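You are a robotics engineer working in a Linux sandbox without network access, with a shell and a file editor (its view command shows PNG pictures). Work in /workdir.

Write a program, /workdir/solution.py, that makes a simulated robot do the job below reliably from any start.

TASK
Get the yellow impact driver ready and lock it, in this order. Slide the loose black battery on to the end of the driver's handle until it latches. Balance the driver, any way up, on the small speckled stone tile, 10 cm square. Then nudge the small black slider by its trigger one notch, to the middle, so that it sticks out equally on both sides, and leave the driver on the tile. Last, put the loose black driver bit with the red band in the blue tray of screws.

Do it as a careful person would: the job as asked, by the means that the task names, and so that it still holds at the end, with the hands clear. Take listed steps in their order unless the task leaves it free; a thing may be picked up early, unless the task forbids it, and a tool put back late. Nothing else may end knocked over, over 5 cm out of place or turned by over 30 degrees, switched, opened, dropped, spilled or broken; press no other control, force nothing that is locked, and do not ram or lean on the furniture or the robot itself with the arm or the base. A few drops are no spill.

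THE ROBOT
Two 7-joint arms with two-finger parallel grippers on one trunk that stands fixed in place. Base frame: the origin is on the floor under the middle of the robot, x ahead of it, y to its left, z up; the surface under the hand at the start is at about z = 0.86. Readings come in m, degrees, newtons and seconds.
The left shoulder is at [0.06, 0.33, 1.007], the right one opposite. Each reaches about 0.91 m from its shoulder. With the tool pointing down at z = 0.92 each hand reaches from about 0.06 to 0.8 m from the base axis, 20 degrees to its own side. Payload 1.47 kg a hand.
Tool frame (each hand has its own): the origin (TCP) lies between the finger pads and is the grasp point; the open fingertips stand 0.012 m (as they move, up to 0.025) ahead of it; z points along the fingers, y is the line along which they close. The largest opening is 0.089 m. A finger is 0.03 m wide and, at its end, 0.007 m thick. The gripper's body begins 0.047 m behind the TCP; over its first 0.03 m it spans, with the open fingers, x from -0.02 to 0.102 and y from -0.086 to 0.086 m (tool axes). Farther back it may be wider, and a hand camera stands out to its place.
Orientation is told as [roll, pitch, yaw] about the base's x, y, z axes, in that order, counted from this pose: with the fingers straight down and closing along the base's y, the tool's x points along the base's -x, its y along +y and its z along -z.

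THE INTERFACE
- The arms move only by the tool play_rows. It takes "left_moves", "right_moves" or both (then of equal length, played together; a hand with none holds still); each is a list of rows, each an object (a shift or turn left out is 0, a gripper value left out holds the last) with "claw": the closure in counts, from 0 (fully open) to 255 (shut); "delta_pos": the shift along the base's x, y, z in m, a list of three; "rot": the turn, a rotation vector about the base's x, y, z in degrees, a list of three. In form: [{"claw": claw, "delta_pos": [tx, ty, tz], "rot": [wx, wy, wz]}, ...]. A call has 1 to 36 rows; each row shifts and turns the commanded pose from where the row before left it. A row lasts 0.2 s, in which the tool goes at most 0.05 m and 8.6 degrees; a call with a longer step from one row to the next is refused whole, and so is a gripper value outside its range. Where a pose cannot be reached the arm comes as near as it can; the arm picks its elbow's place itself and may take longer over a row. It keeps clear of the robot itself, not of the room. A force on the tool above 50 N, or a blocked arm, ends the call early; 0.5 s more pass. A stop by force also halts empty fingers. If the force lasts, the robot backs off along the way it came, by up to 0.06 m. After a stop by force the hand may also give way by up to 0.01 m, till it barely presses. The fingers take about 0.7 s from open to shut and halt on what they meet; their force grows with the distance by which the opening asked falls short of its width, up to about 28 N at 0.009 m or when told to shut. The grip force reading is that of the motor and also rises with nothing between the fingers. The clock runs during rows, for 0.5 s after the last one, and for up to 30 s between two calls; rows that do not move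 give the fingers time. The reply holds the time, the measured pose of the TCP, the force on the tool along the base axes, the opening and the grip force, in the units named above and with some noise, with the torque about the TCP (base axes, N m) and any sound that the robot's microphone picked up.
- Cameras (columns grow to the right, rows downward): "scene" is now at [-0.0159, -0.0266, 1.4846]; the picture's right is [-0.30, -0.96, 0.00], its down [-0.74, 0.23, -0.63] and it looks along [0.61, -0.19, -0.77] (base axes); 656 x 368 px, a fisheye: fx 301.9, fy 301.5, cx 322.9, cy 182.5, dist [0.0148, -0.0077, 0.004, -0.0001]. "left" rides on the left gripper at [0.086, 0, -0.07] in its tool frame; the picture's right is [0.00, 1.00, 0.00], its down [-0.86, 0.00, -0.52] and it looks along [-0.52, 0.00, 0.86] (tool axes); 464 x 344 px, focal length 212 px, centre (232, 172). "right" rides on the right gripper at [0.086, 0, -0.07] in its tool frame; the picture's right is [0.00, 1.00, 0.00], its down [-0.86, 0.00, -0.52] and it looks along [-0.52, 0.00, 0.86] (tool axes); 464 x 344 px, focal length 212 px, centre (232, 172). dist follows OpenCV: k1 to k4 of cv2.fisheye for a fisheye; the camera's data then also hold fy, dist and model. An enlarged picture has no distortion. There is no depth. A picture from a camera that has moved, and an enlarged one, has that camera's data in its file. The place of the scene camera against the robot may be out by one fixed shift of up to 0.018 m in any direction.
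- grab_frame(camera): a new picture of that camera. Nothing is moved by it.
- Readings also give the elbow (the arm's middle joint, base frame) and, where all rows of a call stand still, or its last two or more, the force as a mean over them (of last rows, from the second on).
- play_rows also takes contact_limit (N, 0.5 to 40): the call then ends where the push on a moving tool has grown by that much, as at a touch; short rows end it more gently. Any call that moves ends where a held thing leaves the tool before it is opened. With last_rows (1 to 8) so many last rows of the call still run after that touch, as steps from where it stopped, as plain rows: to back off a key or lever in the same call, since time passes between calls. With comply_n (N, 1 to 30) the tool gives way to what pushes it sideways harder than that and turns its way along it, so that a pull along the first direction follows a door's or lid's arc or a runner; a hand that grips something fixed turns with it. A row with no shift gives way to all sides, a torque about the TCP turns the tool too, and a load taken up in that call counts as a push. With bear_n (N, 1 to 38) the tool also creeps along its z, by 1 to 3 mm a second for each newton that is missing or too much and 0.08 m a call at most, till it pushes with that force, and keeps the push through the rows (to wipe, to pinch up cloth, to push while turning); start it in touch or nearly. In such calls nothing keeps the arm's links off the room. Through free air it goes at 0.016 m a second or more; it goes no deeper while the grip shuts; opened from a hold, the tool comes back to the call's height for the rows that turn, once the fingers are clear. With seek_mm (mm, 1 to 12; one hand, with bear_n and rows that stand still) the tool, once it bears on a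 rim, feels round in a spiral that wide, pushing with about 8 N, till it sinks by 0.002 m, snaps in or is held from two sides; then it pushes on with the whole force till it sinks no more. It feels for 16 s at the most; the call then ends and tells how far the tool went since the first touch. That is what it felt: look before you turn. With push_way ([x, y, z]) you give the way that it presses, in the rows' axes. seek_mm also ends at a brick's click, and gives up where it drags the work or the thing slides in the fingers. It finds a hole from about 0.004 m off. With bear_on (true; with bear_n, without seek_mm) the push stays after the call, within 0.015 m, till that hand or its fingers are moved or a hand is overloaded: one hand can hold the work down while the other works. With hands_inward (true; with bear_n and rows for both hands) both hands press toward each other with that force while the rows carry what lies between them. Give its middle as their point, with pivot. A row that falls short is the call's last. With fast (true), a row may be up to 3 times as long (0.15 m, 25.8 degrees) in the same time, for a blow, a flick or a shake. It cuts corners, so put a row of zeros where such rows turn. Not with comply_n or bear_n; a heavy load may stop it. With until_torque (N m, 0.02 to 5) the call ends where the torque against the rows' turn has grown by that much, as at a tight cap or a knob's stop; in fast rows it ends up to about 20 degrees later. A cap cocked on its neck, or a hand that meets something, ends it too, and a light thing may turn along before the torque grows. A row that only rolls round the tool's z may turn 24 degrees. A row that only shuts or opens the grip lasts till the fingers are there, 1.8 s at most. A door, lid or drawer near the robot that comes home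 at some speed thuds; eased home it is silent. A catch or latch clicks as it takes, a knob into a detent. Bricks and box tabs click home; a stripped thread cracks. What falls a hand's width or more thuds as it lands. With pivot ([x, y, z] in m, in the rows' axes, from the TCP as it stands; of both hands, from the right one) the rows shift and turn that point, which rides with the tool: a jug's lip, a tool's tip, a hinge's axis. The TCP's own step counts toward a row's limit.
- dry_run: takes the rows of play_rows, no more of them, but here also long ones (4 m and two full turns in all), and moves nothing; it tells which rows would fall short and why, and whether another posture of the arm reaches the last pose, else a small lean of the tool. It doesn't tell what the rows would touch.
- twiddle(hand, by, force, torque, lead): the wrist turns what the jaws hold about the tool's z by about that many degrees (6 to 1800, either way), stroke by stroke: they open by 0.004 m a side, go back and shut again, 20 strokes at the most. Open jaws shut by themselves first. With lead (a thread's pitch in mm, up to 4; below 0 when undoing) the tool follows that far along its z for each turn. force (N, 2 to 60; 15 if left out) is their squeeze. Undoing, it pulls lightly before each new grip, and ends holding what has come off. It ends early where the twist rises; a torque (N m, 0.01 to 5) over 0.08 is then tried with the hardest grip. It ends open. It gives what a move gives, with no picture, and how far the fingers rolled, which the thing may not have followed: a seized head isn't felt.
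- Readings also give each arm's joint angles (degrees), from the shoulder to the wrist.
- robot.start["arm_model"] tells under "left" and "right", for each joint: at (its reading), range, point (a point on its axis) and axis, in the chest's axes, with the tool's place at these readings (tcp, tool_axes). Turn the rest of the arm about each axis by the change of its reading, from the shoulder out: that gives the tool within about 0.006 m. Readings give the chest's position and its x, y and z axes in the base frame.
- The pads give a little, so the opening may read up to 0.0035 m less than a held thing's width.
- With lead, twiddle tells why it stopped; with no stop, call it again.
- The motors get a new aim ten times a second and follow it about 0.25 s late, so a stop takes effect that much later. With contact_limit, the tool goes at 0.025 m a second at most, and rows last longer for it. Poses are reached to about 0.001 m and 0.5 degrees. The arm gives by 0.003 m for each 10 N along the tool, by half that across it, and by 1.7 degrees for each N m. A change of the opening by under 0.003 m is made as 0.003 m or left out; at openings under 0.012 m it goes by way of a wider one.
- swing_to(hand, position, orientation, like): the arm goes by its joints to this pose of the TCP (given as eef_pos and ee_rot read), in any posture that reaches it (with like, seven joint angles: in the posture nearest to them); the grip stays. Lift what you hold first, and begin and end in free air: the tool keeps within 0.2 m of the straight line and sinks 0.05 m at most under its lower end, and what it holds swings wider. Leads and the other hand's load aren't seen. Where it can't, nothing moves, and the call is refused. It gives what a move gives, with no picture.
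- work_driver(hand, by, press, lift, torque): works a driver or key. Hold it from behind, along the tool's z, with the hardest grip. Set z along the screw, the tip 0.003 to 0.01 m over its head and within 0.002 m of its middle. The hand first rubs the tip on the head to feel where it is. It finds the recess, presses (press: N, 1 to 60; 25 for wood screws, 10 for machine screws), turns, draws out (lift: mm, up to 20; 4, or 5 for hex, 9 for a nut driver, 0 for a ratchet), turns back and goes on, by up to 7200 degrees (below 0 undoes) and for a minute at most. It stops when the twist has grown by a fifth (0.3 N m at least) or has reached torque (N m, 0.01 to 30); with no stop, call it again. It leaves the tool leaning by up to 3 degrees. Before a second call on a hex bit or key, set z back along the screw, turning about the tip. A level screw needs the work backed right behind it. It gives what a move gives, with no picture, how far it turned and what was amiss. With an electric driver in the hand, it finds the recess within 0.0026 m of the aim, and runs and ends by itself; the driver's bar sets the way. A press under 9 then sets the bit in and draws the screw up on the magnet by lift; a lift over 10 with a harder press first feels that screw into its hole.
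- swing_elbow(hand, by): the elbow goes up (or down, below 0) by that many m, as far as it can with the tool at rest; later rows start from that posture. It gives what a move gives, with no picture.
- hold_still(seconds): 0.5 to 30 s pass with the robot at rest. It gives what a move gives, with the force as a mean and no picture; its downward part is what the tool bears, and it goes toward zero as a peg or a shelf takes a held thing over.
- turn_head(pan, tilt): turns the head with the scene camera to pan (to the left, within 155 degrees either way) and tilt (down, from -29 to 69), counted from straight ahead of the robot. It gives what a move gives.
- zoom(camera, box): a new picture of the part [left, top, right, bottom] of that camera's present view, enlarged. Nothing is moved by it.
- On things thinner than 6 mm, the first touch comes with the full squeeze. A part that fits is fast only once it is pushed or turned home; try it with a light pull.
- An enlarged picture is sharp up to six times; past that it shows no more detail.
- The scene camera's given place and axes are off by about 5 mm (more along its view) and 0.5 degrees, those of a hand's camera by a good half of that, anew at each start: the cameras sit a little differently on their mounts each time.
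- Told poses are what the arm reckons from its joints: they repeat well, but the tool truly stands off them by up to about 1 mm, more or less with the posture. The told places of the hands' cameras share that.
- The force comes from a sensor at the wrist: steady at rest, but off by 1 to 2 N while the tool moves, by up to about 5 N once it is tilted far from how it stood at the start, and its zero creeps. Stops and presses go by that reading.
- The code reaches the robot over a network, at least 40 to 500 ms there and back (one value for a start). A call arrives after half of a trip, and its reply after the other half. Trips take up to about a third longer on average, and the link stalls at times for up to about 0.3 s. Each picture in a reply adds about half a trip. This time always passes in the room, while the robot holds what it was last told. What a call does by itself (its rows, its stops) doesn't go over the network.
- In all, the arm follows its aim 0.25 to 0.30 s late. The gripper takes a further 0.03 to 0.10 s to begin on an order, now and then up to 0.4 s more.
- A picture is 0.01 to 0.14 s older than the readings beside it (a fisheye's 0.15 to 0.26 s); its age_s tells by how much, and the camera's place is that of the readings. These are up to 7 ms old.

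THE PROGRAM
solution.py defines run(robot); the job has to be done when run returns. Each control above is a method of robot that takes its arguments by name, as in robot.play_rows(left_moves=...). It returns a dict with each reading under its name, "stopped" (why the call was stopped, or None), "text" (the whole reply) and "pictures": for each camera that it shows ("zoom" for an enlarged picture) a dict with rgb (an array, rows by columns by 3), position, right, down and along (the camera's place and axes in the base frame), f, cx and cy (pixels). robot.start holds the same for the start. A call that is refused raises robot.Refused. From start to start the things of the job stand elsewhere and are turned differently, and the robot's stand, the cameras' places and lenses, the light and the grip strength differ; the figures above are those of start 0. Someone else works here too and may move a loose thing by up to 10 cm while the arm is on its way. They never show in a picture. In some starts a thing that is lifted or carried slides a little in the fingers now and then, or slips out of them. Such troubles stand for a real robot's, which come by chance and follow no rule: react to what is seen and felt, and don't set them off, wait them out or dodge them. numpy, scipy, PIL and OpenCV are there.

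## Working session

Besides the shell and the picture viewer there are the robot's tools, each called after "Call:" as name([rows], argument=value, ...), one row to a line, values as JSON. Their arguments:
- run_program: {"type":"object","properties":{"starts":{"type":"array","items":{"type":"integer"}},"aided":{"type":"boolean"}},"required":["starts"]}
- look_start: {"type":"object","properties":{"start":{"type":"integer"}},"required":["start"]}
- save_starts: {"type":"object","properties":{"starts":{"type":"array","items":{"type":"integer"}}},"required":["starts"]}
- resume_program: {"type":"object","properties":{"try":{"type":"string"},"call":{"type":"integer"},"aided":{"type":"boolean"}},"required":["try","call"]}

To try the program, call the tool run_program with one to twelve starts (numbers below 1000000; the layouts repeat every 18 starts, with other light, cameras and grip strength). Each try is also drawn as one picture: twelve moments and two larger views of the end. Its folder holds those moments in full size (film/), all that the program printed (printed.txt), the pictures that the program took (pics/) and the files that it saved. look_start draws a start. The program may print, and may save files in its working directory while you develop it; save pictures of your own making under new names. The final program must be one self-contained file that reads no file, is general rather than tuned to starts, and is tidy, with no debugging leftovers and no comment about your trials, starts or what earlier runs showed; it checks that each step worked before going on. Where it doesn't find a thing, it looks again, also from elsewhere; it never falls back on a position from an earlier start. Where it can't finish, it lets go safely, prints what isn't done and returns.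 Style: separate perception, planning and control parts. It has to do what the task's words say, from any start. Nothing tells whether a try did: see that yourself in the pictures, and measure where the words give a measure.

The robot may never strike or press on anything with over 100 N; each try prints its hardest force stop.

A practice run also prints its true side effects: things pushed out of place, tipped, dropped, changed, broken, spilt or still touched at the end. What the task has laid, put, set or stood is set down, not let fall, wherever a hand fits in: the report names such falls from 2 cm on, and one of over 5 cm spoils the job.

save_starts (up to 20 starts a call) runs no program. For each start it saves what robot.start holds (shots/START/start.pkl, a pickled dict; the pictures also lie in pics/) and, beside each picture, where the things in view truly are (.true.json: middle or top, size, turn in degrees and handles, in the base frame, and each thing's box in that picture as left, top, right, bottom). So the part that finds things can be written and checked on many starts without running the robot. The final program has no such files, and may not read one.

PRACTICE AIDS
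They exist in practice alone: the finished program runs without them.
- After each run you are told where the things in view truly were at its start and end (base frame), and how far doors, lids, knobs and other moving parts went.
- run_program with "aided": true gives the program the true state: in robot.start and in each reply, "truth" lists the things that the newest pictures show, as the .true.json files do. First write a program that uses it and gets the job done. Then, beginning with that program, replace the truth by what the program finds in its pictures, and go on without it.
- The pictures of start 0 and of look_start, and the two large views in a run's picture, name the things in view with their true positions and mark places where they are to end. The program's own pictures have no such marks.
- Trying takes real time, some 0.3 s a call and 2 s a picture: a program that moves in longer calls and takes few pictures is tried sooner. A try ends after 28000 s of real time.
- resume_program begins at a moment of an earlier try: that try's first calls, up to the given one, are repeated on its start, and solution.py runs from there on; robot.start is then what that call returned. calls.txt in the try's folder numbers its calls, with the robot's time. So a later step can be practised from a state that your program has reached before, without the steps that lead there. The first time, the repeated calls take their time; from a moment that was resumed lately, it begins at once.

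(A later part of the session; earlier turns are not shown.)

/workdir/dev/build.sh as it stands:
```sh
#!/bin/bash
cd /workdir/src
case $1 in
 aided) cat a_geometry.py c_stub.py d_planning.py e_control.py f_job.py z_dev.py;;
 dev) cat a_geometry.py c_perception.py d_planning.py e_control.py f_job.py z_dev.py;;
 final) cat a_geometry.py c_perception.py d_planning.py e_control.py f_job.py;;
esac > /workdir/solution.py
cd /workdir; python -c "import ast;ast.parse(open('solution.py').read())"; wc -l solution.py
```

Call:
run_program(starts=[1,17,12], aided=true)

```text
start 1: the program ran to its end; ended at 388 s after 328 calls; force stops 0; side effects: none; picture: runs/033_start1/film.png
truly, at the start (base frame, m): yellow impact driver middle [0.39, -0.1, 0.948], turned 180.0 degrees; black countertop sample middle [0.377, 0.169, 0.87], turned -3.0 degrees; yellow impact driver direction slider middle [0.419, -0.096, 0.918], slid to 0.004 (shut -0.004, open 0.004); driver bit middle [0.242, 0.109, 0.864], turned -124.0 degrees; screw tray middle [0.564, 0.068, 0.877], turned -84.0 degrees; yellow impact driver trigger middle [0.398, -0.1, 0.938], slid to -0.0 (shut 0.0, open 0.008); yellow impact driver battery middle [0.315, -0.03, 0.883], turned 180.0 degrees; cabinet screw middle [0.53, 0.113, 0.868], turned -81.0 degrees; cabinet screw middle [0.55, 0.114, 0.868], turned -88.0 degrees; cabinet screw middle [0.539, 0.044, 0.868], turned -79.0 degrees; cabinet screw middle [0.571, 0.116, 0.868], turned -90.0 degrees; caulking gun trigger middle [0.375, -0.304, 0.878], turned to -0.0 degrees (shut 0.0, open 20.0); cabinet screw middle [0.556, 0.046, 0.868], turned -82.0 degrees; microfiber cloth middle [0.551, 0.33, 0.866], its own corners [[0.601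, 0.431, 0.863], [0.598, 0.43, 0.869], [0.595, 0.231, 0.869], [0.599, 0.231, 0.863]], 52% lying open; caulking gun middle [0.363, -0.363, 0.881], turned 10.0 degrees; tack cloth middle [0.318, 0.396, 0.863], its own corners [[0.39, 0.486, 0.864], [0.234, 0.469, 0.863], [0.248, 0.312, 0.863], [0.404, 0.329, 0.864]], 100% lying open
truly, at the end (base frame, m): yellow impact driver middle [0.357, 0.172, 0.968], turned 165.0 degrees; black countertop sample middle [0.377, 0.169, 0.87], turned -3.0 degrees; yellow impact driver direction slider middle [0.385, 0.164, 0.938], slid to -0.0005 (shut -0.004, open 0.004); driver bit middle [0.586, 0.045, 0.867], turned -84.0 degrees; screw tray middle [0.564, 0.068, 0.877], turned -84.0 degrees; yellow impact driver battery gauge button middle [0.334, 0.197, 1.088], slid to -0.0 (shut 0.0, open 0.003); yellow impact driver battery release catch middle [0.329, 0.18, 1.069], slid to -0.0 (shut 0.0, open 0.003); yellow impact driver battery middle [0.386, 0.164, 1.079], turned 164.0 degrees; yellow impact driver trigger middle [0.365, 0.17, 0.958], slid to -0.0 (shut 0.0, open 0.008); caulking gun trigger middle [0.375, -0.304, 0.878], turned to -0.0 degrees (shut 0.0, open 20.0); caulking gun middle [0.363, -0.363, 0.881], turned 10.0 degrees; tack cloth middle [0.318, 0.396, 0.863], its own corners [[0.39, 0.486, 0.864], [0.234, 0.469, 0.863], [0.248, 0.312, 0.863], [0.404, 0.329, 0.864]], 100% lying open; cabinet screw middle [0.53, 0.113, 0.868], turned -81.0 degrees; cabinet screw middle [0.55, 0.114, 0.868], turned -88.0 degrees; microfiber cloth middle [0.551, 0.33, 0.866], its own corners [[0.601, 0.431, 0.863], [0.598, 0.43, 0.869], [0.595, 0.231, 0.869], [0.599, 0.231, 0.863]], 52% lying open; cabinet screw middle [0.571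, 0.116, 0.868], turned -90.0 degrees
truly, parts that move: yellow impact driver direction slider slides from -4 (shut) to 4 (open) mm: 4 at the start, -1.5 to 4 on the way, -0.5 at the end; yellow impact driver trigger slides from 0 (shut) to 8 (open) mm: -0 at the start, -0 to -0 on the way, -0 at the end; caulking gun trigger turns from 0 (shut) to 20 (open) degrees: -0 at the start, -0 to -0 on the way, -0 at the end; yellow impact driver battery gauge button slides from 0 (shut) to 3 (open) mm: -0 at the start, -0 to -0 on the way, -0 at the end; yellow impact driver battery release catch slides from 0 (shut) to 3 (open) mm: -0 at the start, -0 to -0 on the way, -0 at the end
   slide_battery (0, 17) None
The battery is latched.
The driver stands on the tile.
Setback: the slider sticks out on the far side.
The driver stands on the tile.
The slider is 0.1 mm from the middle.
The bit lies in the tray.
The job is done.

start 17: the program ran to its end; ended at 383 s after 326 calls; force stops 0; side effects: none; picture: runs/033_start17/film.png
truly, at the start (base frame, m): yellow impact driver middle [0.39, -0.1, 0.948], turned 180.0 degrees; black countertop sample middle [0.36, 0.094, 0.87], turned -12.0 degrees; yellow impact driver direction slider middle [0.419, -0.096, 0.918], slid to 0.004 (shut -0.004, open 0.004); driver bit middle [0.315, 0.269, 0.864], turned -133.0 degrees; screw tray middle [0.57, 0.05, 0.877], turned -90.0 degrees; yellow impact driver trigger middle [0.398, -0.1, 0.938], slid to -0.0 (shut 0.0, open 0.008); caulking gun trigger middle [0.375, -0.304, 0.878], turned to -0.0 degrees (shut 0.0, open 20.0); yellow impact driver battery middle [0.315, -0.03, 0.883], turned 180.0 degrees; yellow impact driver battery release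 catch middle [0.256, -0.03, 0.873], slid to -0.0 (shut 0.0, open 0.003); caulking gun middle [0.363, -0.363, 0.881], turned 10.0 degrees; cabinet screw middle [0.542, 0.029, 0.868], turned -85.0 degrees; cabinet screw middle [0.541, 0.099, 0.868], turned -88.0 degrees; cabinet screw middle [0.56, 0.029, 0.868], turned -88.0 degrees; cabinet screw middle [0.562, 0.097, 0.868], turned -94.0 degrees; cabinet screw middle [0.582, 0.097, 0.868], turned -96.0 degrees
truly, at the end (base frame, m): yellow impact driver middle [0.347, 0.105, 0.968], turned 150.0 degrees; black countertop sample middle [0.36, 0.094, 0.87], turned -12.0 degrees; yellow impact driver direction slider middle [0.372, 0.09, 0.938], slid to -0.0001 (shut -0.004, open 0.004); driver bit middle [0.589, 0.051, 0.867], turned -89.0 degrees; screw tray middle [0.57, 0.05, 0.877], turned -90.0 degrees; yellow impact driver battery gauge button middle [0.33, 0.135, 1.088], slid to -0.0 (shut 0.0, open 0.003); yellow impact driver battery release catch middle [0.321, 0.12, 1.069], slid to -0.0 (shut 0.0, open 0.003); yellow impact driver battery middle [0.373, 0.09, 1.079], turned 150.0 degrees; yellow impact driver trigger middle [0.353, 0.101, 0.958], slid to -0.0 (shut 0.0, open 0.008); caulking gun trigger middle [0.375, -0.304, 0.878], turned to -0.0 degrees (shut 0.0, open 20.0); caulking gun middle [0.363, -0.363, 0.881], turned 10.0 degrees; tack cloth middle [0.318, 0.396, 0.863], its own corners [[0.39, 0.486, 0.864], [0.234, 0.469, 0.863], [0.248, 0.312, 0.863], [0.404, 0.329, 0.864]], 100% lying open; cabinet screw middle [0.541, 0.099, 0.868], turned -88.0 degrees; microfiber cloth middle [0.551, 0.33, 0.866], its own corners [[0.601, 0.431, 0.863], [0.598, 0.43, 0.869], [0.595, 0.231, 0.869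], [0.599, 0.231, 0.863]], 52% lying open; cabinet screw middle [0.562, 0.097, 0.868], turned -94.0 degrees; cabinet screw middle [0.58, 0.097, 0.868], turned -97.0 degrees
truly, parts that move: yellow impact driver direction slider slides from -4 (shut) to 4 (open) mm: 4 at the start, -1.8 to 4 on the way, -0.1 at the end; yellow impact driver trigger slides from 0 (shut) to 8 (open) mm: -0 at the start, -0 to -0 on the way, -0 at the end; caulking gun trigger turns from 0 (shut) to 20 (open) degrees: -0 at the start, -0 to -0 on the way, -0 at the end; yellow impact driver battery release catch slides from 0 (shut) to 3 (open) mm: -0 at the start, -0 to -0 on the way, -0 at the end; yellow impact driver battery gauge button slides from 0 (shut) to 3 (open) mm: -0 at the start, -0 to -0 on the way, -0 at the end
   slide_battery (0, 17) None
The battery is latched.
The driver stands on the tile.
Setback: the slider sticks out on the far side.
The driver stands on the tile.
The slider is 0.2 mm from the middle.
The bit lies in the tray.
The job is done.

start 12: the program ran to its end; ended at 411 s after 336 calls; force stops 0; side effects: none; picture: runs/033_start12/film.png
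truly, at the start (base frame, m): yellow impact driver middle [0.44, -0.15, 0.948], turned 180.0 degrees; black countertop sample middle [0.377, 0.139, 0.87], turned -156.0 degrees; yellow impact driver direction slider middle [0.469, -0.146, 0.918], slid to 0.004 (shut -0.004, open 0.004); driver bit middle [0.329, 0.011, 0.864], turned -106.0 degrees; screw tray middle [0.62, 0.0, 0.877], turned -90.0 degrees; yellow impact driver trigger middle [0.448, -0.15, 0.938], slid to -0.0 (shut 0.0, open 0.008); yellow impact driver battery middle [0.365, -0.08, 0.883], turned 180.0 degrees; caulking gun trigger middle [0.425, -0.354, 0.878], turned to -0.0 degrees (shut 0.0, open 20.0); caulking gun middle [0.413, -0.413, 0.881], turned 10.0 degrees
truly, at the end (base frame, m): yellow impact driver middle [0.359, 0.148, 0.968], turned 165.0 degrees; black countertop sample middle [0.377, 0.139, 0.87], turned -156.0 degrees; yellow impact driver direction slider middle [0.387, 0.141, 0.938], slid to 0.0 (shut -0.004, open 0.004); driver bit middle [0.644, -0.029, 0.867], turned 90.0 degrees; screw tray middle [0.62, 0.0, 0.877], turned -90.0 degrees; yellow impact driver battery gauge button middle [0.336, 0.173, 1.088], slid to -0.0 (shut 0.0, open 0.003); yellow impact driver battery release catch middle [0.331, 0.156, 1.069], slid to -0.0 (shut 0.0, open 0.003); yellow impact driver battery middle [0.388, 0.14, 1.079], turned 165.0 degrees; yellow impact driver trigger middle [0.367, 0.146, 0.958], slid to -0.0 (shut 0.0, open 0.008); caulking gun trigger middle [0.425, -0.354, 0.878], turned to -0.0 degrees (shut 0.0, open 20.0); tack cloth middle [0.368, 0.346, 0.863], its own corners [[0.44, 0.435, 0.864], [0.284, 0.418, 0.863], [0.298, 0.262, 0.863], [0.454, 0.279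, 0.864]], 100% lying open; caulking gun middle [0.413, -0.413, 0.881], turned 10.0 degrees
truly, parts that move: yellow impact driver direction slider slides from -4 (shut) to 4 (open) mm: 4 at the start, -1.6 to 4 on the way, 0 at the end; yellow impact driver trigger slides from 0 (shut) to 8 (open) mm: -0 at the start, -0 to -0 on the way, -0 at the end; caulking gun trigger turns from 0 (shut) to 20 (open) degrees: -0 at the start, -0 to -0 on the way, -0 at the end; yellow impact driver battery gauge button slides from 0 (shut) to 3 (open) mm: -0 at the start, -0 to -0 on the way, -0 at the end; yellow impact driver battery release catch slides from 0 (shut) to 3 (open) mm: -0 at the start, -0 to -0 on the way, -0 at the end
   slide_battery (0, 17) None
The battery is latched.
The driver stands on the tile.
Setback: the slider sticks out on the far side.
The driver stands on the tile.
The slider is 0.1 mm from the middle.
The bit lies in the tray.
The job is done.
```

```bash
cd /workdir && bash dev/build.sh dev
```

```text
1678 solution.py
```

Call:
run_program(starts=[72,73,74,75,76,77,78,79,80,81,82,83])

```text
start 72: the program ran to its end; ended at 355 s after 256 calls; force stops 0; side effects: none; picture: runs/034_start72/film.png
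truly, at the start (base frame, m): yellow impact driver middle [0.44, -0.15, 0.948], turned 180.0 degrees; black countertop sample middle [0.356, 0.093, 0.87], turned 111.0 degrees; yellow impact driver direction slider middle [0.469, -0.146, 0.918], slid to 0.004 (shut -0.004, open 0.004); driver bit middle [0.388, 0.194, 0.864], turned 13.0 degrees; screw tray middle [0.62, 0.0, 0.877], turned -90.0 degrees; yellow impact driver trigger middle [0.448, -0.15, 0.938], slid to -0.0 (shut 0.0, open 0.008); yellow impact driver battery middle [0.365, -0.08, 0.883], turned 180.0 degrees; caulking gun trigger middle [0.425, -0.354, 0.878], turned to -0.0 degrees (shut 0.0, open 20.0)
truly, at the end (base frame, m): yellow impact driver middle [0.373, 0.083, 0.968], turned -30.0 degrees; black countertop sample middle [0.356, 0.093, 0.87], turned 111.0 degrees; yellow impact driver direction slider middle [0.347, 0.097, 0.938], slid to 0.0002 (shut -0.004, open 0.004); driver bit middle [0.647, 0.015, 0.867], turned 90.0 degrees; screw tray middle [0.62, 0.0, 0.877], turned -90.0 degrees; yellow impact driver battery middle [0.347, 0.098, 1.079], turned -30.0 degrees; yellow impact driver trigger middle [0.366, 0.087, 0.958], slid to -0.0 (shut 0.0, open 0.008); caulking gun trigger middle [0.425, -0.354, 0.878], turned to -0.0 degrees (shut 0.0, open 20.0); tack cloth middle [0.368, 0.346, 0.863], its own corners [[0.44, 0.435, 0.864], [0.284, 0.418, 0.863], [0.298, 0.262, 0.863], [0.454, 0.279, 0.864]], 100% lying open; caulking gun middle [0.413, -0.413, 0.881], turned 10.0 degrees; microfiber cloth middle [0.601, 0.28, 0.866], its own corners [[0.651, 0.381, 0.863], [0.648, 0.38, 0.869], [0.645, 0.181, 0.869], [0.649, 0.181, 0.863]], 52% lying open
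truly, parts that move: yellow impact driver direction slider slides from -4 (shut) to 4 (open) mm: 4 at the start, 0.2 to 4 on the way, 0.2 at the end; yellow impact driver trigger slides from 0 (shut) to 8 (open) mm: -0 at the start, -0 to -0 on the way, -0 at the end; caulking gun trigger turns from 0 (shut) to 20 (open) degrees: -0 at the start, -0 to -0 on the way, -0 at the end; yellow impact driver battery gauge button slides from 0 (shut) to 3 (open) mm: -0 at the start, -0 to -0 on the way, -0 at the end; yellow impact driver battery release catch slides from 0 (shut) to 3 (open) mm: -0 at the start, -0 to -0 on the way, -0 at the end
   slide_battery (0, 17) None
The battery is latched.
The driver stands on the tile.
The slider is 0.1 mm from the middle.
The bit lies in the tray.
The job is done.

start 73: the program ran to its end; ended at 396 s after 267 calls; force stops 0; side effects: none; picture: runs/034_start73/film.png
truly, at the start (base frame, m): yellow impact driver middle [0.39, -0.1, 0.948], turned 180.0 degrees; black countertop sample middle [0.377, 0.169, 0.87], turned -3.0 degrees; yellow impact driver direction slider middle [0.419, -0.096, 0.918], slid to 0.004 (shut -0.004, open 0.004); driver bit middle [0.242, 0.109, 0.864], turned -124.0 degrees; screw tray middle [0.564, 0.068, 0.877], turned -84.0 degrees; yellow impact driver trigger middle [0.398, -0.1, 0.938], slid to -0.0 (shut 0.0, open 0.008); caulking gun trigger middle [0.375, -0.304, 0.878], turned to -0.0 degrees (shut 0.0, open 20.0); yellow impact driver battery middle [0.315, -0.03, 0.883], turned -180.0 degrees; yellow impact driver battery release catch middle [0.256, -0.03, 0.873], slid to -0.0 (shut 0.0, open 0.003); caulking gun middle [0.363, -0.362, 0.881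], turned 10.0 degrees; cabinet screw middle [0.539, 0.044, 0.868], turned -79.0 degrees; cabinet screw middle [0.556, 0.047, 0.868], turned -82.0 degrees
truly, at the end (base frame, m): yellow impact driver middle [0.397, 0.159, 0.968], turned -30.0 degrees; black countertop sample middle [0.377, 0.169, 0.87], turned -3.0 degrees; yellow impact driver direction slider middle [0.372, 0.173, 0.938], slid to 0.0002 (shut -0.004, open 0.004); driver bit middle [0.242, 0.109, 0.864], turned -124.0 degrees; screw tray middle [0.564, 0.068, 0.877], turned -84.0 degrees; yellow impact driver trigger middle [0.39, 0.163, 0.958], slid to -0.0 (shut 0.0, open 0.008); yellow impact driver battery middle [0.371, 0.174, 1.079], turned -30.0 degrees; cabinet screw middle [0.53, 0.113, 0.868], turned -81.0 degrees; tack cloth middle [0.318, 0.397, 0.863], its own corners [[0.39, 0.486, 0.864], [0.233, 0.469, 0.863], [0.248, 0.312, 0.863], [0.404, 0.329, 0.864]], 100% lying open; cabinet screw middle [0.539, 0.044, 0.868], turned -79.0 degrees; cabinet screw middle [0.55, 0.114, 0.868], turned -88.0 degrees; cabinet screw middle [0.556, 0.047, 0.868], turned -82.0 degrees; cabinet screw middle [0.571, 0.116, 0.868], turned -90.0 degrees; grout sponge middle [0.375, 0.56, 0.876]; microfiber cloth middle [0.551, 0.33, 0.866], its own corners [[0.601, 0.431, 0.863], [0.598, 0.43, 0.869], [0.595, 0.231, 0.869], [0.599, 0.231, 0.863]], 52% lying open; caulking gun trigger middle [0.375, -0.304, 0.878], turned to -0.0 degrees (shut 0.0, open 20.0)
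truly, parts that move: yellow impact driver direction slider slides from -4 (shut) to 4 (open) mm: 4 at the start, 0.2 to 4 on the way, 0.2 at the end; yellow impact driver trigger slides from 0 (shut) to 8 (open) mm: -0 at the start, -0 to -0 on the way, -0 at the end; caulking gun trigger turns from 0 (shut) to 20 (open) degrees: -0 at the start, -0 to -0 on the way, -0 at the end; yellow impact driver battery release catch slides from 0 (shut) to 3 (open) mm: -0 at the start, -0 to -0 on the way, -0 at the end; yellow impact driver battery gauge button slides from 0 (shut) to 3 (open) mm: -0 at the start, -0 to -0 on the way, -0 at the end
   renew_grip () None
   slide_battery (0, 17) None
The battery is latched.
The driver stands on the tile.
The slider is 0.0 mm from the middle.
Setback: the bit is not where it was.
Setback: the bit is not where it was.
Setback: the bit is not where it was.
Setback: the bit is not where it was.
Setback: the bit is not where it was.
Setback: the bit is not where it was.
Not done: putting the bit in the tray

start 74: the program ran to its end; ended at 304 s after 230 calls; force stops 0; side effects: none; picture: runs/034_start74/film.png
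truly, at the start (base frame, m): yellow impact driver middle [0.39, -0.05, 0.948], turned 180.0 degrees; black countertop sample middle [0.279, 0.141, 0.87], turned -96.0 degrees; yellow impact driver direction slider middle [0.419, -0.046, 0.918], slid to 0.004 (shut -0.004, open 0.004); driver bit middle [0.28, 0.303, 0.864], turned -27.0 degrees; screw tray middle [0.529, 0.117, 0.877], turned 67.0 degrees; yellow impact driver trigger middle [0.398, -0.05, 0.938], slid to -0.0 (shut 0.0, open 0.008); yellow impact driver battery middle [0.315, 0.02, 0.883], turned 180.0 degrees; caulking gun trigger middle [0.375, -0.254, 0.878], turned to -0.0 degrees (shut 0.0, open 20.0); cabinet screw middle [0.5, 0.078, 0.868], turned 61.0 degrees; cabinet screw middle [0.519, 0.07, 0.868], turned 63.0 degrees; caulking gun middle [0.363, -0.313, 0.881], turned 10.0 degrees; cabinet screw middle [0.546, 0.132, 0.868], turned 69.0 degrees; cabinet screw middle [0.537, 0.061, 0.868], turned 70.0 degrees; cabinet screw middle [0.563, 0.126, 0.868], turned 72.0 degrees; cabinet screw middle [0.555, 0.054, 0.868], turned 69.0 degrees; cabinet screw middle [0.582, 0.116, 0.868], turned 64.0 degrees
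truly, at the end (base frame, m): yellow impact driver middle [0.299, 0.133, 0.968], turned -30.0 degrees; black countertop sample middle [0.279, 0.141, 0.87], turned -96.0 degrees; yellow impact driver direction slider middle [0.274, 0.147, 0.938], slid to -0.0003 (shut -0.004, open 0.004); driver bit middle [0.532, 0.147, 0.867], turned 67.0 degrees; screw tray middle [0.529, 0.117, 0.877], turned 67.0 degrees; yellow impact driver battery middle [0.273, 0.148, 1.079], turned -30.0 degrees; yellow impact driver battery gauge button middle [0.316, 0.103, 1.088], slid to -0.0 (shut 0.0, open 0.003); yellow impact driver trigger middle [0.293, 0.137, 0.958], slid to -0.0 (shut 0.0, open 0.008); caulking gun trigger middle [0.375, -0.254, 0.878], turned to -0.0 degrees (shut 0.0, open 20.0); caulking gun middle [0.363, -0.313, 0.881], turned 10.0 degrees; cabinet screw middle [0.5, 0.078, 0.868], turned 61.0 degrees; cabinet screw middle [0.547, 0.131, 0.868], turned 67.0 degrees; cabinet screw middle [0.519, 0.07, 0.868], turned 63.0 degrees; tack cloth middle [0.318, 0.446, 0.863], its own corners [[0.39, 0.536, 0.864], [0.234, 0.519, 0.863], [0.248, 0.362, 0.863], [0.405, 0.379, 0.864]], 100% lying open; cabinet screw middle [0.563, 0.126, 0.868], turned 72.0 degrees; cabinet screw middle [0.537, 0.061, 0.868], turned 70.0 degrees
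truly, parts that move: yellow impact driver direction slider slides from -4 (shut) to 4 (open) mm: 4 at the start, -0.3 to 4 on the way, -0.3 at the end; yellow impact driver trigger slides from 0 (shut) to 8 (open) mm: -0 at the start, -0 to -0 on the way, -0 at the end; caulking gun trigger turns from 0 (shut) to 20 (open) degrees: -0 at the start, -0 to -0 on the way, -0 at the end; yellow impact driver battery gauge button slides from 0 (shut) to 3 (open) mm: -0 at the start, -0 to -0 on the way, -0 at the end; yellow impact driver battery release catch slides from 0 (shut) to 3 (open) mm: -0 at the start, -0 to -0 on the way, -0 at the end
   slide_battery (0, 17) None
The battery is latched.
The driver stands on the tile.
The slider is 0.0 mm from the middle.
The bit lies in the tray.
The job is done.

start 75: the program ran to its end; ended at 261 s after 231 calls; force stops 0; side effects: none; picture: runs/034_start75/film.png
truly, at the start (base frame, m): yellow impact driver middle [0.39, -0.15, 0.948], turned 180.0 degrees; black countertop sample middle [0.31, 0.079, 0.87], turned 4.0 degrees; yellow impact driver direction slider middle [0.419, -0.146, 0.918], slid to 0.004 (shut -0.004, open 0.004); driver bit middle [0.514, 0.147, 0.864], turned 19.0 degrees; screw tray middle [0.57, 0.0, 0.877], turned -90.0 degrees; yellow impact driver trigger middle [0.398, -0.15, 0.938], slid to -0.0 (shut 0.0, open 0.008); yellow impact driver battery middle [0.315, -0.08, 0.883], turned -180.0 degrees; caulking gun trigger middle [0.375, -0.354, 0.878], turned to -0.0 degrees (shut 0.0, open 20.0); cabinet screw middle [0.542, -0.021, 0.868], turned -85.0 degrees; caulking gun middle [0.363, -0.412, 0.881], turned 10.0 degrees; cabinet screw middle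 [0.56, -0.02, 0.868], turned -88.0 degrees
truly, at the end (base frame, m): yellow impact driver middle [0.327, 0.068, 0.968], turned -30.0 degrees; black countertop sample middle [0.31, 0.079, 0.87], turned 4.0 degrees; yellow impact driver direction slider middle [0.302, 0.083, 0.938], slid to -0.0 (shut -0.004, open 0.004); driver bit middle [0.604, -0.003, 0.867], turned 90.0 degrees; screw tray middle [0.57, 0.0, 0.877], turned -90.0 degrees; yellow impact driver battery middle [0.301, 0.083, 1.079], turned -30.0 degrees; yellow impact driver trigger middle [0.321, 0.072, 0.958], slid to -0.0 (shut 0.0, open 0.008); caulking gun trigger middle [0.375, -0.354, 0.878], turned to -0.0 degrees (shut 0.0, open 20.0); tack cloth middle [0.318, 0.347, 0.863], its own corners [[0.39, 0.436, 0.864], [0.233, 0.419, 0.863], [0.248, 0.262, 0.863], [0.404, 0.279, 0.864]], 100% lying open; caulking gun middle [0.363, -0.412, 0.881], turned 10.0 degrees; microfiber cloth middle [0.551, 0.28, 0.866], its own corners [[0.601, 0.381, 0.863], [0.598, 0.38, 0.869], [0.595, 0.181, 0.869], [0.599, 0.181, 0.863]], 52% lying open; cabinet screw middle [0.541, 0.049, 0.868], turned -88.0 degrees
truly, parts that move: yellow impact driver direction slider slides from -4 (shut) to 4 (open) mm: 4 at the start, -0 to 4 on the way, -0 at the end; yellow impact driver trigger slides from 0 (shut) to 8 (open) mm: -0 at the start, -0 to -0 on the way, -0 at the end; caulking gun trigger turns from 0 (shut) to 20 (open) degrees: -0 at the start, -0 to -0 on the way, -0 at the end; yellow impact driver battery gauge button slides from 0 (shut) to 3 (open) mm: -0 at the start, -0 to -0 on the way, -0 at the end; yellow impact driver battery release catch slides from 0 (shut) to 3 (open) mm: -0 at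 the start, -0 to -0 on the way, -0 at the end
   slide_battery (0, 17) None
The battery is latched.
The driver stands on the tile.
The slider is 0.1 mm from the middle.
The bit lies in the tray.
The job is done.

start 76: the program ran to its end; ended at 350 s after 235 calls; force stops 0; side effects: none; picture: runs/034_start76/film.png
truly, at the start (base frame, m): yellow impact driver middle [0.39, -0.1, 0.948], turned 180.0 degrees; black countertop sample middle [0.348, 0.163, 0.87], turned -106.0 degrees; yellow impact driver direction slider middle [0.419, -0.096, 0.918], slid to 0.004 (shut -0.004, open 0.004); driver bit middle [0.316, 0.066, 0.864], turned -165.0 degrees; screw tray middle [0.53, 0.043, 0.877], turned 95.0 degrees; yellow impact driver trigger middle [0.398, -0.1, 0.938], slid to -0.0 (shut 0.0, open 0.008); yellow impact driver battery middle [0.315, -0.03, 0.883], turned 180.0 degrees; caulking gun trigger middle [0.375, -0.304, 0.878], turned to -0.0 degrees (shut 0.0, open 20.0); yellow impact driver battery gauge button middle [0.256, -0.012, 0.892], slid to -0.0 (shut 0.0, open 0.003); yellow impact driver battery release catch middle [0.256, -0.03, 0.873], slid to -0.0 (shut 0.0, open 0.003); cabinet screw middle [0.538, 0.064, 0.868], turned 97.0 degrees; cabinet screw middle [0.556, 0.066, 0.868], turned 99.0 degrees; caulking gun middle [0.363, -0.363, 0.881], turned 10.0 degrees; cabinet screw middle [0.522, -0.005, 0.868], turned 89.0 degrees; cabinet screw middle [0.577, 0.067, 0.868], turned 91.0 degrees; cabinet screw middle [0.542, -0.004, 0.868], turned 91.0 degrees
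truly, at the end (base frame, m): yellow impact driver middle [0.371, 0.161, 0.968], turned -15.0 degrees; black countertop sample middle [0.348, 0.163, 0.87], turned -106.0 degrees; yellow impact driver direction slider middle [0.343, 0.169, 0.938], slid to -0.0001 (shut -0.004, open 0.004); driver bit middle [0.519, 0.07, 0.867], turned -85.0 degrees; screw tray middle [0.53, 0.043, 0.877], turned 95.0 degrees; yellow impact driver battery middle [0.342, 0.169, 1.079], turned -15.0 degrees; yellow impact driver trigger middle [0.363, 0.163, 0.958], slid to -0.0 (shut 0.0, open 0.008); caulking gun trigger middle [0.375, -0.304, 0.878], turned to -0.0 degrees (shut 0.0, open 20.0); caulking gun middle [0.363, -0.363, 0.881], turned 10.0 degrees; tack cloth middle [0.318, 0.396, 0.863], its own corners [[0.39, 0.486, 0.864], [0.234, 0.469, 0.863], [0.248, 0.312, 0.863], [0.404, 0.329, 0.864]], 100% lying open; cabinet screw middle [0.538, 0.064, 0.868], turned 97.0 degrees; microfiber cloth middle [0.551, 0.33, 0.866], its own corners [[0.601, 0.431, 0.863], [0.598, 0.43, 0.869], [0.595, 0.231, 0.869], [0.599, 0.231, 0.863]], 52% lying open; cabinet screw middle [0.556, 0.066, 0.868], turned 99.0 degrees
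truly, parts that move: yellow impact driver direction slider slides from -4 (shut) to 4 (open) mm: 4 at the start, -0.1 to 4 on the way, -0.1 at the end; yellow impact driver trigger slides from 0 (shut) to 8 (open) mm: -0 at the start, -0 to -0 on the way, -0 at the end; caulking gun trigger turns from 0 (shut) to 20 (open) degrees: -0 at the start, -0 to -0 on the way, -0 at the end; yellow impact driver battery gauge button slides from 0 (shut) to 3 (open) mm: -0 at the start, -0 to -0 on the way, -0 at the end; yellow impact driver battery release catch slides from 0 (shut) to 3 (open) mm: -0 at the start, -0 to -0 on the way, -0 at the end
   slide_battery (0, 17) None
The battery is latched.
The driver stands on the tile.
The slider is 0.0 mm from the middle.
The bit lies in the tray.
The job is done.

start 77: the program ran to its end; ended at 294 s after 215 calls; force stops 0; side effects: none; picture: runs/034_start77/film.png
truly, at the start (base frame, m): yellow impact driver middle [0.39, -0.1, 0.948], turned 180.0 degrees; black countertop sample middle [0.398, 0.199, 0.87], turned 49.0 degrees; yellow impact driver direction slider middle [0.419, -0.096, 0.918], slid to 0.004 (shut -0.004, open 0.004); driver bit middle [0.26, 0.085, 0.864], turned 129.0 degrees; screw tray middle [0.57, 0.05, 0.877], turned -90.0 degrees; yellow impact driver trigger middle [0.398, -0.1, 0.938], slid to -0.0 (shut 0.0, open 0.008); caulking gun trigger middle [0.375, -0.304, 0.878], turned to -0.0 degrees (shut 0.0, open 20.0); yellow impact driver battery middle [0.315, -0.03, 0.883], turned 180.0 degrees; caulking gun middle [0.363, -0.363, 0.881], turned 10.0 degrees; cabinet screw middle [0.541, 0.099, 0.868], turned -88.0 degrees; cabinet screw middle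 [0.562, 0.097, 0.868], turned -94.0 degrees; cabinet screw middle [0.542, 0.029, 0.868], turned -85.0 degrees; cabinet screw middle [0.582, 0.097, 0.868], turned -96.0 degrees; cabinet screw middle [0.56, 0.029, 0.868], turned -88.0 degrees
truly, at the end (base frame, m): yellow impact driver middle [0.419, 0.19, 0.968], turned -30.0 degrees; black countertop sample middle [0.398, 0.199, 0.87], turned 49.0 degrees; yellow impact driver direction slider middle [0.394, 0.204, 0.938], slid to 0.0002 (shut -0.004, open 0.004); driver bit middle [0.588, 0.024, 0.867], turned -91.0 degrees; screw tray middle [0.57, 0.05, 0.877], turned -90.0 degrees; yellow impact driver battery middle [0.393, 0.205, 1.079], turned -30.0 degrees; yellow impact driver trigger middle [0.413, 0.194, 0.958], slid to -0.0 (shut 0.0, open 0.008); caulking gun trigger middle [0.375, -0.304, 0.878], turned to -0.0 degrees (shut 0.0, open 20.0); caulking gun middle [0.363, -0.363, 0.881], turned 10.0 degrees; tack cloth middle [0.318, 0.396, 0.863], its own corners [[0.39, 0.486, 0.864], [0.234, 0.469, 0.863], [0.248, 0.312, 0.863], [0.404, 0.329, 0.864]], 100% lying open; cabinet screw middle [0.541, 0.099, 0.868], turned -88.0 degrees; microfiber cloth middle [0.551, 0.33, 0.866], its own corners [[0.601, 0.431, 0.863], [0.598, 0.43, 0.869], [0.595, 0.231, 0.869], [0.599, 0.231, 0.863]], 52% lying open; cabinet screw middle [0.562, 0.097, 0.868], turned -94.0 degrees; cabinet screw middle [0.582, 0.097, 0.868], turned -96.0 degrees
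truly, parts that move: yellow impact driver direction slider slides from -4 (shut) to 4 (open) mm: 4 at the start, 0.2 to 4 on the way, 0.2 at the end; yellow impact driver trigger slides from 0 (shut) to 8 (open) mm: -0 at the start, -0 to -0 on the way, -0 at the end; caulking gun trigger turns from 0 (shut) to 20 (open) degrees: -0 at the start, -0 to -0 on the way, -0 at the end; yellow impact driver battery gauge button slides from 0 (shut) to 3 (open) mm: -0 at the start, -0 to -0 on the way, -0 at the end; yellow impact driver battery release catch slides from 0 (shut) to 3 (open) mm: -0 at the start, -0 to -0 on the way, -0 at the end
   slide_battery (0, 17) None
The battery is latched.
The driver stands on the tile.
The slider is 0.2 mm from the middle.
The bit lies in the tray.
The job is done.

start 78: the program ran to its end; ended at 286 s after 238 calls; force stops 0; side effects: none; picture: runs/034_start78/film.png
truly, at the start (base frame, m): yellow impact driver middle [0.39, -0.1, 0.948], turned 180.0 degrees; black countertop sample middle [0.422, 0.228, 0.87], turned 104.0 degrees; yellow impact driver direction slider middle [0.419, -0.096, 0.918], slid to 0.004 (shut -0.004, open 0.004); driver bit middle [0.39, 0.074, 0.864], turned 115.0 degrees; screw tray middle [0.57, 0.05, 0.877], turned -90.0 degrees; yellow impact driver trigger middle [0.398, -0.1, 0.938], slid to -0.0 (shut 0.0, open 0.008); caulking gun trigger middle [0.375, -0.304, 0.878], turned to -0.0 degrees (shut 0.0, open 20.0); yellow impact driver battery middle [0.315, -0.03, 0.883], turned 180.0 degrees; caulking gun middle [0.363, -0.363, 0.881], turned 10.0 degrees; cabinet screw middle [0.541, 0.099, 0.868], turned -88.0 degrees; cabinet screw middle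 [0.562, 0.097, 0.868], turned -94.0 degrees; cabinet screw middle [0.542, 0.029, 0.868], turned -85.0 degrees; cabinet screw middle [0.582, 0.097, 0.868], turned -96.0 degrees; cabinet screw middle [0.56, 0.029, 0.868], turned -88.0 degrees
truly, at the end (base frame, m): yellow impact driver middle [0.446, 0.22, 0.968], turned -30.0 degrees; black countertop sample middle [0.422, 0.228, 0.87], turned 104.0 degrees; yellow impact driver direction slider middle [0.421, 0.233, 0.938], slid to 0.0004 (shut -0.004, open 0.004); driver bit middle [0.591, 0.02, 0.867], turned 90.0 degrees; screw tray middle [0.57, 0.05, 0.877], turned -90.0 degrees; yellow impact driver battery middle [0.42, 0.234, 1.079], turned -29.0 degrees; yellow impact driver trigger middle [0.44, 0.223, 0.958], slid to -0.0 (shut 0.0, open 0.008); caulking gun trigger middle [0.375, -0.304, 0.878], turned to -0.0 degrees (shut 0.0, open 20.0); caulking gun middle [0.363, -0.363, 0.881], turned 10.0 degrees; tack cloth middle [0.318, 0.396, 0.863], its own corners [[0.39, 0.486, 0.864], [0.234, 0.469, 0.863], [0.248, 0.312, 0.863], [0.404, 0.329, 0.864]], 100% lying open; cabinet screw middle [0.541, 0.098, 0.868], turned -88.0 degrees; microfiber cloth middle [0.551, 0.33, 0.866], its own corners [[0.601, 0.431, 0.863], [0.598, 0.43, 0.869], [0.595, 0.231, 0.869], [0.599, 0.231, 0.863]], 52% lying open; cabinet screw middle [0.562, 0.097, 0.868], turned -94.0 degrees; cabinet screw middle [0.582, 0.097, 0.868], turned -96.0 degrees
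truly, parts that move: yellow impact driver direction slider slides from -4 (shut) to 4 (open) mm: 4 at the start, 0.4 to 4 on the way, 0.4 at the end; yellow impact driver trigger slides from 0 (shut) to 8 (open) mm: -0 at the start, -0 to -0 on the way, -0 at the end; caulking gun trigger turns from 0 (shut) to 20 (open) degrees: -0 at the start, -0 to -0 on the way, -0 at the end; yellow impact driver battery gauge button slides from 0 (shut) to 3 (open) mm: -0 at the start, -0 to -0 on the way, -0 at the end; yellow impact driver battery release catch slides from 0 (shut) to 3 (open) mm: -0 at the start, -0 to -0 on the way, -0 at the end
   slide_battery (0, 17) None
The battery is latched.
The driver stands on the tile.
The slider is 0.1 mm from the middle.
The bit lies in the tray.
The job is done.

start 79: the program ran to its end; ended at 288 s after 218 calls; force stops 0; side effects: none; picture: runs/034_start79/film.png
truly, at the start (base frame, m): yellow impact driver middle [0.39, -0.1, 0.948], turned 180.0 degrees; black countertop sample middle [0.395, 0.24, 0.87], turned -72.0 degrees; yellow impact driver direction slider middle [0.419, -0.096, 0.918], slid to 0.004 (shut -0.004, open 0.004); driver bit middle [0.259, 0.206, 0.864], turned 134.0 degrees; screw tray middle [0.57, 0.05, 0.877], turned -90.0 degrees; yellow impact driver trigger middle [0.398, -0.1, 0.938], slid to -0.0 (shut 0.0, open 0.008); yellow impact driver battery middle [0.315, -0.03, 0.883], turned -180.0 degrees; caulking gun trigger middle [0.375, -0.304, 0.878], turned to -0.0 degrees (shut 0.0, open 20.0); cabinet screw middle [0.541, 0.099, 0.868], turned -88.0 degrees; caulking gun middle [0.363, -0.362, 0.881], turned 10.0 degrees; cabinet screw middle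 [0.562, 0.097, 0.868], turned -94.0 degrees; cabinet screw middle [0.542, 0.029, 0.868], turned -85.0 degrees; cabinet screw middle [0.582, 0.097, 0.868], turned -96.0 degrees; cabinet screw middle [0.56, 0.03, 0.868], turned -88.0 degrees
truly, at the end (base frame, m): yellow impact driver middle [0.415, 0.23, 0.968], turned -30.0 degrees; black countertop sample middle [0.395, 0.24, 0.87], turned -72.0 degrees; yellow impact driver direction slider middle [0.39, 0.245, 0.938], slid to -0.0003 (shut -0.004, open 0.004); driver bit middle [0.586, 0.023, 0.867], turned -91.0 degrees; screw tray middle [0.57, 0.05, 0.877], turned -90.0 degrees; yellow impact driver battery middle [0.389, 0.245, 1.079], turned -30.0 degrees; yellow impact driver trigger middle [0.408, 0.234, 0.958], slid to -0.0 (shut 0.0, open 0.008); caulking gun trigger middle [0.375, -0.304, 0.878], turned to -0.0 degrees (shut 0.0, open 20.0); caulking gun middle [0.363, -0.362, 0.881], turned 10.0 degrees; tack cloth middle [0.318, 0.397, 0.863], its own corners [[0.39, 0.486, 0.864], [0.233, 0.469, 0.863], [0.248, 0.312, 0.863], [0.404, 0.329, 0.864]], 100% lying open; cabinet screw middle [0.541, 0.099, 0.868], turned -88.0 degrees; microfiber cloth middle [0.551, 0.33, 0.866], its own corners [[0.601, 0.431, 0.863], [0.598, 0.43, 0.869], [0.595, 0.231, 0.869], [0.599, 0.231, 0.863]], 52% lying open; cabinet screw middle [0.562, 0.097, 0.868], turned -94.0 degrees; cabinet screw middle [0.582, 0.097, 0.868], turned -96.0 degrees
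truly, parts that move: yellow impact driver direction slider slides from -4 (shut) to 4 (open) mm: 4 at the start, -0.3 to 4 on the way, -0.3 at the end; yellow impact driver trigger slides from 0 (shut) to 8 (open) mm: -0 at the start, -0 to -0 on the way, -0 at the end; caulking gun trigger turns from 0 (shut) to 20 (open) degrees: -0 at the start, -0 to -0 on the way, -0 at the end; yellow impact driver battery gauge button slides from 0 (shut) to 3 (open) mm: -0 at the start, -0 to -0 on the way, -0 at the end; yellow impact driver battery release catch slides from 0 (shut) to 3 (open) mm: -0 at the start, -0 to -0 on the way, -0 at the end
   slide_battery (0, 17) None
The battery is latched.
The driver stands on the tile.
The slider is 0.3 mm from the middle.
The bit lies in the tray.
The job is done.

start 80: the program ran to its end; ended at 323 s after 256 calls; force stops 0; side effects: none; picture: runs/034_start80/film.png
truly, at the start (base frame, m): yellow impact driver middle [0.44, -0.1, 0.948], turned 180.0 degrees; black countertop sample middle [0.376, 0.082, 0.87], turned 16.0 degrees; yellow impact driver direction slider middle [0.469, -0.096, 0.918], slid to 0.004 (shut -0.004, open 0.004); driver bit middle [0.477, -0.044, 0.864], turned 14.0 degrees; screw tray middle [0.62, 0.05, 0.877], turned -90.0 degrees; yellow impact driver trigger middle [0.448, -0.1, 0.938], slid to -0.0 (shut 0.0, open 0.008); yellow impact driver battery middle [0.365, -0.03, 0.883], turned -180.0 degrees; caulking gun trigger middle [0.425, -0.304, 0.878], turned to -0.0 degrees (shut 0.0, open 20.0); caulking gun middle [0.413, -0.362, 0.881], turned 10.0 degrees
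truly, at the end (base frame, m): yellow impact driver middle [0.398, 0.074, 0.968], turned -30.0 degrees; black countertop sample middle [0.376, 0.082, 0.87], turned 16.0 degrees; yellow impact driver direction slider middle [0.373, 0.089, 0.938], slid to 0.0001 (shut -0.004, open 0.004); driver bit middle [0.65, 0.019, 0.867], turned 90.0 degrees; screw tray middle [0.62, 0.05, 0.877], turned -90.0 degrees; yellow impact driver battery middle [0.372, 0.089, 1.079], turned -30.0 degrees; yellow impact driver trigger middle [0.391, 0.078, 0.958], slid to -0.0 (shut 0.0, open 0.008); caulking gun trigger middle [0.425, -0.304, 0.878], turned to -0.0 degrees (shut 0.0, open 20.0); caulking gun middle [0.413, -0.362, 0.881], turned 10.0 degrees; tack cloth middle [0.368, 0.397, 0.863], its own corners [[0.44, 0.486, 0.864], [0.283, 0.469, 0.863], [0.298, 0.312, 0.863], [0.454, 0.329, 0.864]], 100% lying open
truly, parts that move: yellow impact driver direction slider slides from -4 (shut) to 4 (open) mm: 4 at the start, 0.1 to 4 on the way, 0.1 at the end; yellow impact driver trigger slides from 0 (shut) to 8 (open) mm: -0 at the start, -0 to -0 on the way, -0 at the end; caulking gun trigger turns from 0 (shut) to 20 (open) degrees: -0 at the start, -0 to -0 on the way, -0 at the end; yellow impact driver battery gauge button slides from 0 (shut) to 3 (open) mm: -0 at the start, -0 to -0 on the way, -0 at the end; yellow impact driver battery release catch slides from 0 (shut) to 3 (open) mm: -0 at the start, -0 to -0 on the way, -0 at the end
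   slide_battery (0, 17) None
The battery is latched.
The driver stands on the tile.
The slider is 0.0 mm from the middle.
The bit lies in the tray.
The job is done.

start 81: the program ran to its end; ended at 351 s after 255 calls; force stops 0; side effects: none; picture: runs/034_start81/film.png
truly, at the start (base frame, m): yellow impact driver middle [0.44, -0.1, 0.948], turned 180.0 degrees; black countertop sample middle [0.421, 0.226, 0.87], turned 82.0 degrees; yellow impact driver direction slider middle [0.469, -0.096, 0.918], slid to 0.004 (shut -0.004, open 0.004); driver bit middle [0.468, 0.032, 0.864], turned -14.0 degrees; screw tray middle [0.62, 0.05, 0.877], turned -90.0 degrees; yellow impact driver trigger middle [0.448, -0.1, 0.938], slid to -0.0 (shut 0.0, open 0.008); yellow impact driver battery middle [0.365, -0.03, 0.883], turned -180.0 degrees; caulking gun trigger middle [0.425, -0.304, 0.878], turned to -0.0 degrees (shut 0.0, open 20.0); cabinet screw middle [0.591, 0.099, 0.868], turned -88.0 degrees; caulking gun middle [0.413, -0.362, 0.881], turned 10.0 degrees; cabinet screw middle [0.612, 0.097, 0.868], turned -94.0 degrees; cabinet screw middle [0.592, 0.029, 0.868], turned -85.0 degrees; cabinet screw middle [0.61, 0.03, 0.868], turned -88.0 degrees; cabinet screw middle [0.632, 0.097, 0.868], turned -96.0 degrees; tack cloth middle [0.368, 0.397, 0.863], its own corners [[0.44, 0.486, 0.864], [0.283, 0.469, 0.863], [0.298, 0.312, 0.863], [0.454, 0.329, 0.864]], 100% lying open
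truly, at the end (base frame, m): yellow impact driver middle [0.442, 0.218, 0.968], turned -29.0 degrees; black countertop sample middle [0.421, 0.226, 0.87], turned 82.0 degrees; yellow impact driver direction slider middle [0.417, 0.232, 0.938], slid to -0.0003 (shut -0.004, open 0.004); driver bit middle [0.641, 0.023, 0.867], turned -90.0 degrees; screw tray middle [0.62, 0.05, 0.877], turned -90.0 degrees; yellow impact driver battery middle [0.416, 0.232, 1.079], turned -30.0 degrees; yellow impact driver trigger middle [0.435, 0.221, 0.958], slid to -0.0 (shut 0.0, open 0.008); caulking gun trigger middle [0.425, -0.304, 0.878], turned to -0.0 degrees (shut 0.0, open 20.0); caulking gun middle [0.413, -0.362, 0.881], turned 10.0 degrees; tack cloth middle [0.368, 0.397, 0.863], its own corners [[0.44, 0.486, 0.864], [0.283, 0.469, 0.863], [0.298, 0.312, 0.863], [0.454, 0.329, 0.864]], 100% lying open
truly, parts that move: yellow impact driver direction slider slides from -4 (shut) to 4 (open) mm: 4 at the start, -0.3 to 4 on the way, -0.3 at the end; yellow impact driver trigger slides from 0 (shut) to 8 (open) mm: -0 at the start, -0 to -0 on the way, -0 at the end; caulking gun trigger turns from 0 (shut) to 20 (open) degrees: -0 at the start, -0 to -0 on the way, -0 at the end; yellow impact driver battery gauge button slides from 0 (shut) to 3 (open) mm: -0 at the start, -0 to -0 on the way, -0 at the end; yellow impact driver battery release catch slides from 0 (shut) to 3 (open) mm: -0 at the start, -0 to -0 on the way, -0 at the end
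   slide_battery (0, 17) None
The battery is latched.
The driver stands on the tile.
The slider is 0.1 mm from the middle.
The bit lies in the tray.
The job is done.

start 82: the program ran to its end; ended at 400 s after 272 calls; force stops 0; side effects: none; picture: runs/034_start82/film.png
truly, at the start (base frame, m): yellow impact driver middle [0.608, -0.184, 0.948], turned -81.0 degrees; black countertop sample middle [0.481, 0.221, 0.87], turned 171.0 degrees; yellow impact driver direction slider middle [0.6, -0.156, 0.918], slid to 0.004 (shut -0.004, open 0.004); driver bit middle [0.306, 0.264, 0.864], turned -119.0 degrees; screw tray middle [0.62, 0.1, 0.877], turned -90.0 degrees; yellow impact driver battery middle [0.365, 0.02, 0.883], turned 180.0 degrees; cabinet screw middle [0.591, 0.148, 0.868], turned -88.0 degrees; cabinet screw middle [0.592, 0.079, 0.868], turned -85.0 degrees; caulking gun trigger middle [0.425, -0.254, 0.878], turned to -0.0 degrees (shut 0.0, open 20.0); cabinet screw middle [0.612, 0.147, 0.868], turned -94.0 degrees; cabinet screw middle [0.61, 0.079, 0.868], turned -88.0 degrees; cabinet screw middle [0.632, 0.147, 0.868], turned -96.0 degrees; tack cloth middle [0.368, 0.446, 0.863], its own corners [[0.44, 0.535, 0.864], [0.284, 0.518, 0.863], [0.298, 0.362, 0.863], [0.455, 0.379, 0.864]], 100% lying open; caulking gun middle [0.413, -0.313, 0.881], turned 10.0 degrees; yellow impact driver trigger middle [0.607, -0.176, 0.938], slid to -0.0 (shut 0.0, open 0.008)
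truly, at the end (base frame, m): yellow impact driver middle [0.501, 0.212, 0.968], turned -30.0 degrees; black countertop sample middle [0.481, 0.221, 0.87], turned 171.0 degrees; yellow impact driver direction slider middle [0.476, 0.226, 0.938], slid to 0.0005 (shut -0.004, open 0.004); driver bit middle [0.637, 0.073, 0.867], turned -90.0 degrees; screw tray middle [0.62, 0.1, 0.877], turned -90.0 degrees; yellow impact driver battery middle [0.475, 0.227, 1.079], turned -30.0 degrees; yellow impact driver trigger middle [0.494, 0.216, 0.958], slid to -0.0 (shut 0.0, open 0.008); caulking gun middle [0.413, -0.313, 0.881], turned 10.0 degrees; caulking gun trigger middle [0.425, -0.254, 0.878], turned to -0.0 degrees (shut 0.0, open 20.0); tack cloth middle [0.368, 0.446, 0.863], its own corners [[0.44, 0.535, 0.864], [0.284, 0.518, 0.863], [0.298, 0.362, 0.863], [0.455, 0.379, 0.864]], 100% lying open; cabinet screw middle [0.591, 0.148, 0.868], turned -88.0 degrees
truly, parts that move: yellow impact driver direction slider slides from -4 (shut) to 4 (open) mm: 4 at the start, 0.5 to 4 on the way, 0.5 at the end; caulking gun trigger turns from 0 (shut) to 20 (open) degrees: -0 at the start, -0 to -0 on the way, -0 at the end; yellow impact driver trigger slides from 0 (shut) to 8 (open) mm: -0 at the start, -0 to -0 on the way, -0 at the end; yellow impact driver battery gauge button slides from 0 (shut) to 3 (open) mm: -0 at the start, -0 to -0 on the way, -0 at the end; yellow impact driver battery release catch slides from 0 (shut) to 3 (open) mm: -0 at the start, -0 to -0 on the way, -0 at the end
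   slide_battery (0, 17) None
The battery is latched.
The driver stands on the tile.
The slider is 0.2 mm from the middle.
The bit lies in the tray.
The job is done.

start 83: the program ran to its end; ended at 352 s after 283 calls; force stops 0; side effects: none; picture: runs/034_start83/film.png
truly, at the start (base frame, m): yellow impact driver middle [0.543, -0.315, 0.948], turned -91.0 degrees; black countertop sample middle [0.406, 0.149, 0.87], turned -34.0 degrees; yellow impact driver direction slider middle [0.54, -0.286, 0.918], slid to 0.004 (shut -0.004, open 0.004); driver bit middle [0.295, 0.021, 0.864], turned -108.0 degrees; screw tray middle [0.505, -0.048, 0.877], turned 105.0 degrees; yellow impact driver battery middle [0.315, -0.08, 0.883], turned 180.0 degrees; yellow impact driver battery gauge button middle [0.256, -0.062, 0.892], slid to -0.0 (shut 0.0, open 0.003); cabinet screw middle [0.509, -0.026, 0.868], turned 107.0 degrees; cabinet screw middle [0.526, -0.021, 0.868], turned 109.0 degrees; cabinet screw middle [0.547, -0.017, 0.868], turned 101.0 degrees; cabinet screw middle [0.505, -0.097, 0.868], turned 99.0 degrees; cabinet screw middle [0.525, -0.092, 0.868], turned 101.0 degrees; cabinet screw middle [0.545, -0.088, 0.868], turned 107.0 degrees; cabinet screw middle [0.564, -0.082, 0.868], turned 106.0 degrees; microfiber cloth middle [0.551, 0.28, 0.866], its own corners [[0.601, 0.381, 0.863], [0.598, 0.38, 0.869], [0.595, 0.181, 0.869], [0.599, 0.181, 0.863]], 52% lying open; yellow impact driver trigger middle [0.543, -0.308, 0.938], slid to -0.0 (shut 0.0, open 0.008)
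truly, at the end (base frame, m): yellow impact driver middle [0.424, 0.141, 0.968], turned -30.0 degrees; black countertop sample middle [0.406, 0.149, 0.87], turned -34.0 degrees; yellow impact driver direction slider middle [0.398, 0.155, 0.938], slid to 0.0004 (shut -0.004, open 0.004); driver bit middle [0.47, -0.043, 0.867], turned -75.0 degrees; screw tray middle [0.505, -0.048, 0.877], turned 105.0 degrees; yellow impact driver battery middle [0.398, 0.156, 1.079], turned -30.0 degrees; yellow impact driver trigger middle [0.417, 0.145, 0.958], slid to -0.0 (shut 0.0, open 0.008); caulking gun trigger middle [0.375, -0.353, 0.878], turned to -0.0 degrees (shut 0.0, open 20.0); tack cloth middle [0.318, 0.346, 0.863], its own corners [[0.39, 0.436, 0.864], [0.234, 0.419, 0.863], [0.248, 0.262, 0.863], [0.404, 0.279, 0.864]], 100% lying open; caulking gun middle [0.364, -0.412, 0.881], turned 11.0 degrees; microfiber cloth middle [0.551, 0.28, 0.866], its own corners [[0.601, 0.381, 0.863], [0.598, 0.38, 0.869], [0.595, 0.181, 0.869], [0.599, 0.181, 0.863]], 52% lying open; cabinet screw middle [0.505, -0.097, 0.868], turned 99.0 degrees; cabinet screw middle [0.525, -0.092, 0.868], turned 101.0 degrees; cabinet screw middle [0.545, -0.088, 0.868], turned 107.0 degrees
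truly, parts that move: yellow impact driver direction slider slides from -4 (shut) to 4 (open) mm: 4 at the start, 0.4 to 4 on the way, 0.4 at the end; yellow impact driver battery gauge button slides from 0 (shut) to 3 (open) mm: -0 at the start, -0 to -0 on the way, -0 at the end; yellow impact driver trigger slides from 0 (shut) to 8 (open) mm: -0 at the start, -0 to -0 on the way, -0 at the end; caulking gun trigger turns from 0 (shut) to 20 (open) degrees: -0 at the start, -0 to -0 on the way, -0 at the end; yellow impact driver battery release catch slides from 0 (shut) to 3 (open) mm: -0 at the start, -0 to -0 on the way, -0 at the end
   slide_battery (0, 17) None
The battery is latched.
The driver stands on the tile.
The slider is 0.3 mm from the middle.
The bit lies in the tray.
The job is done.
```

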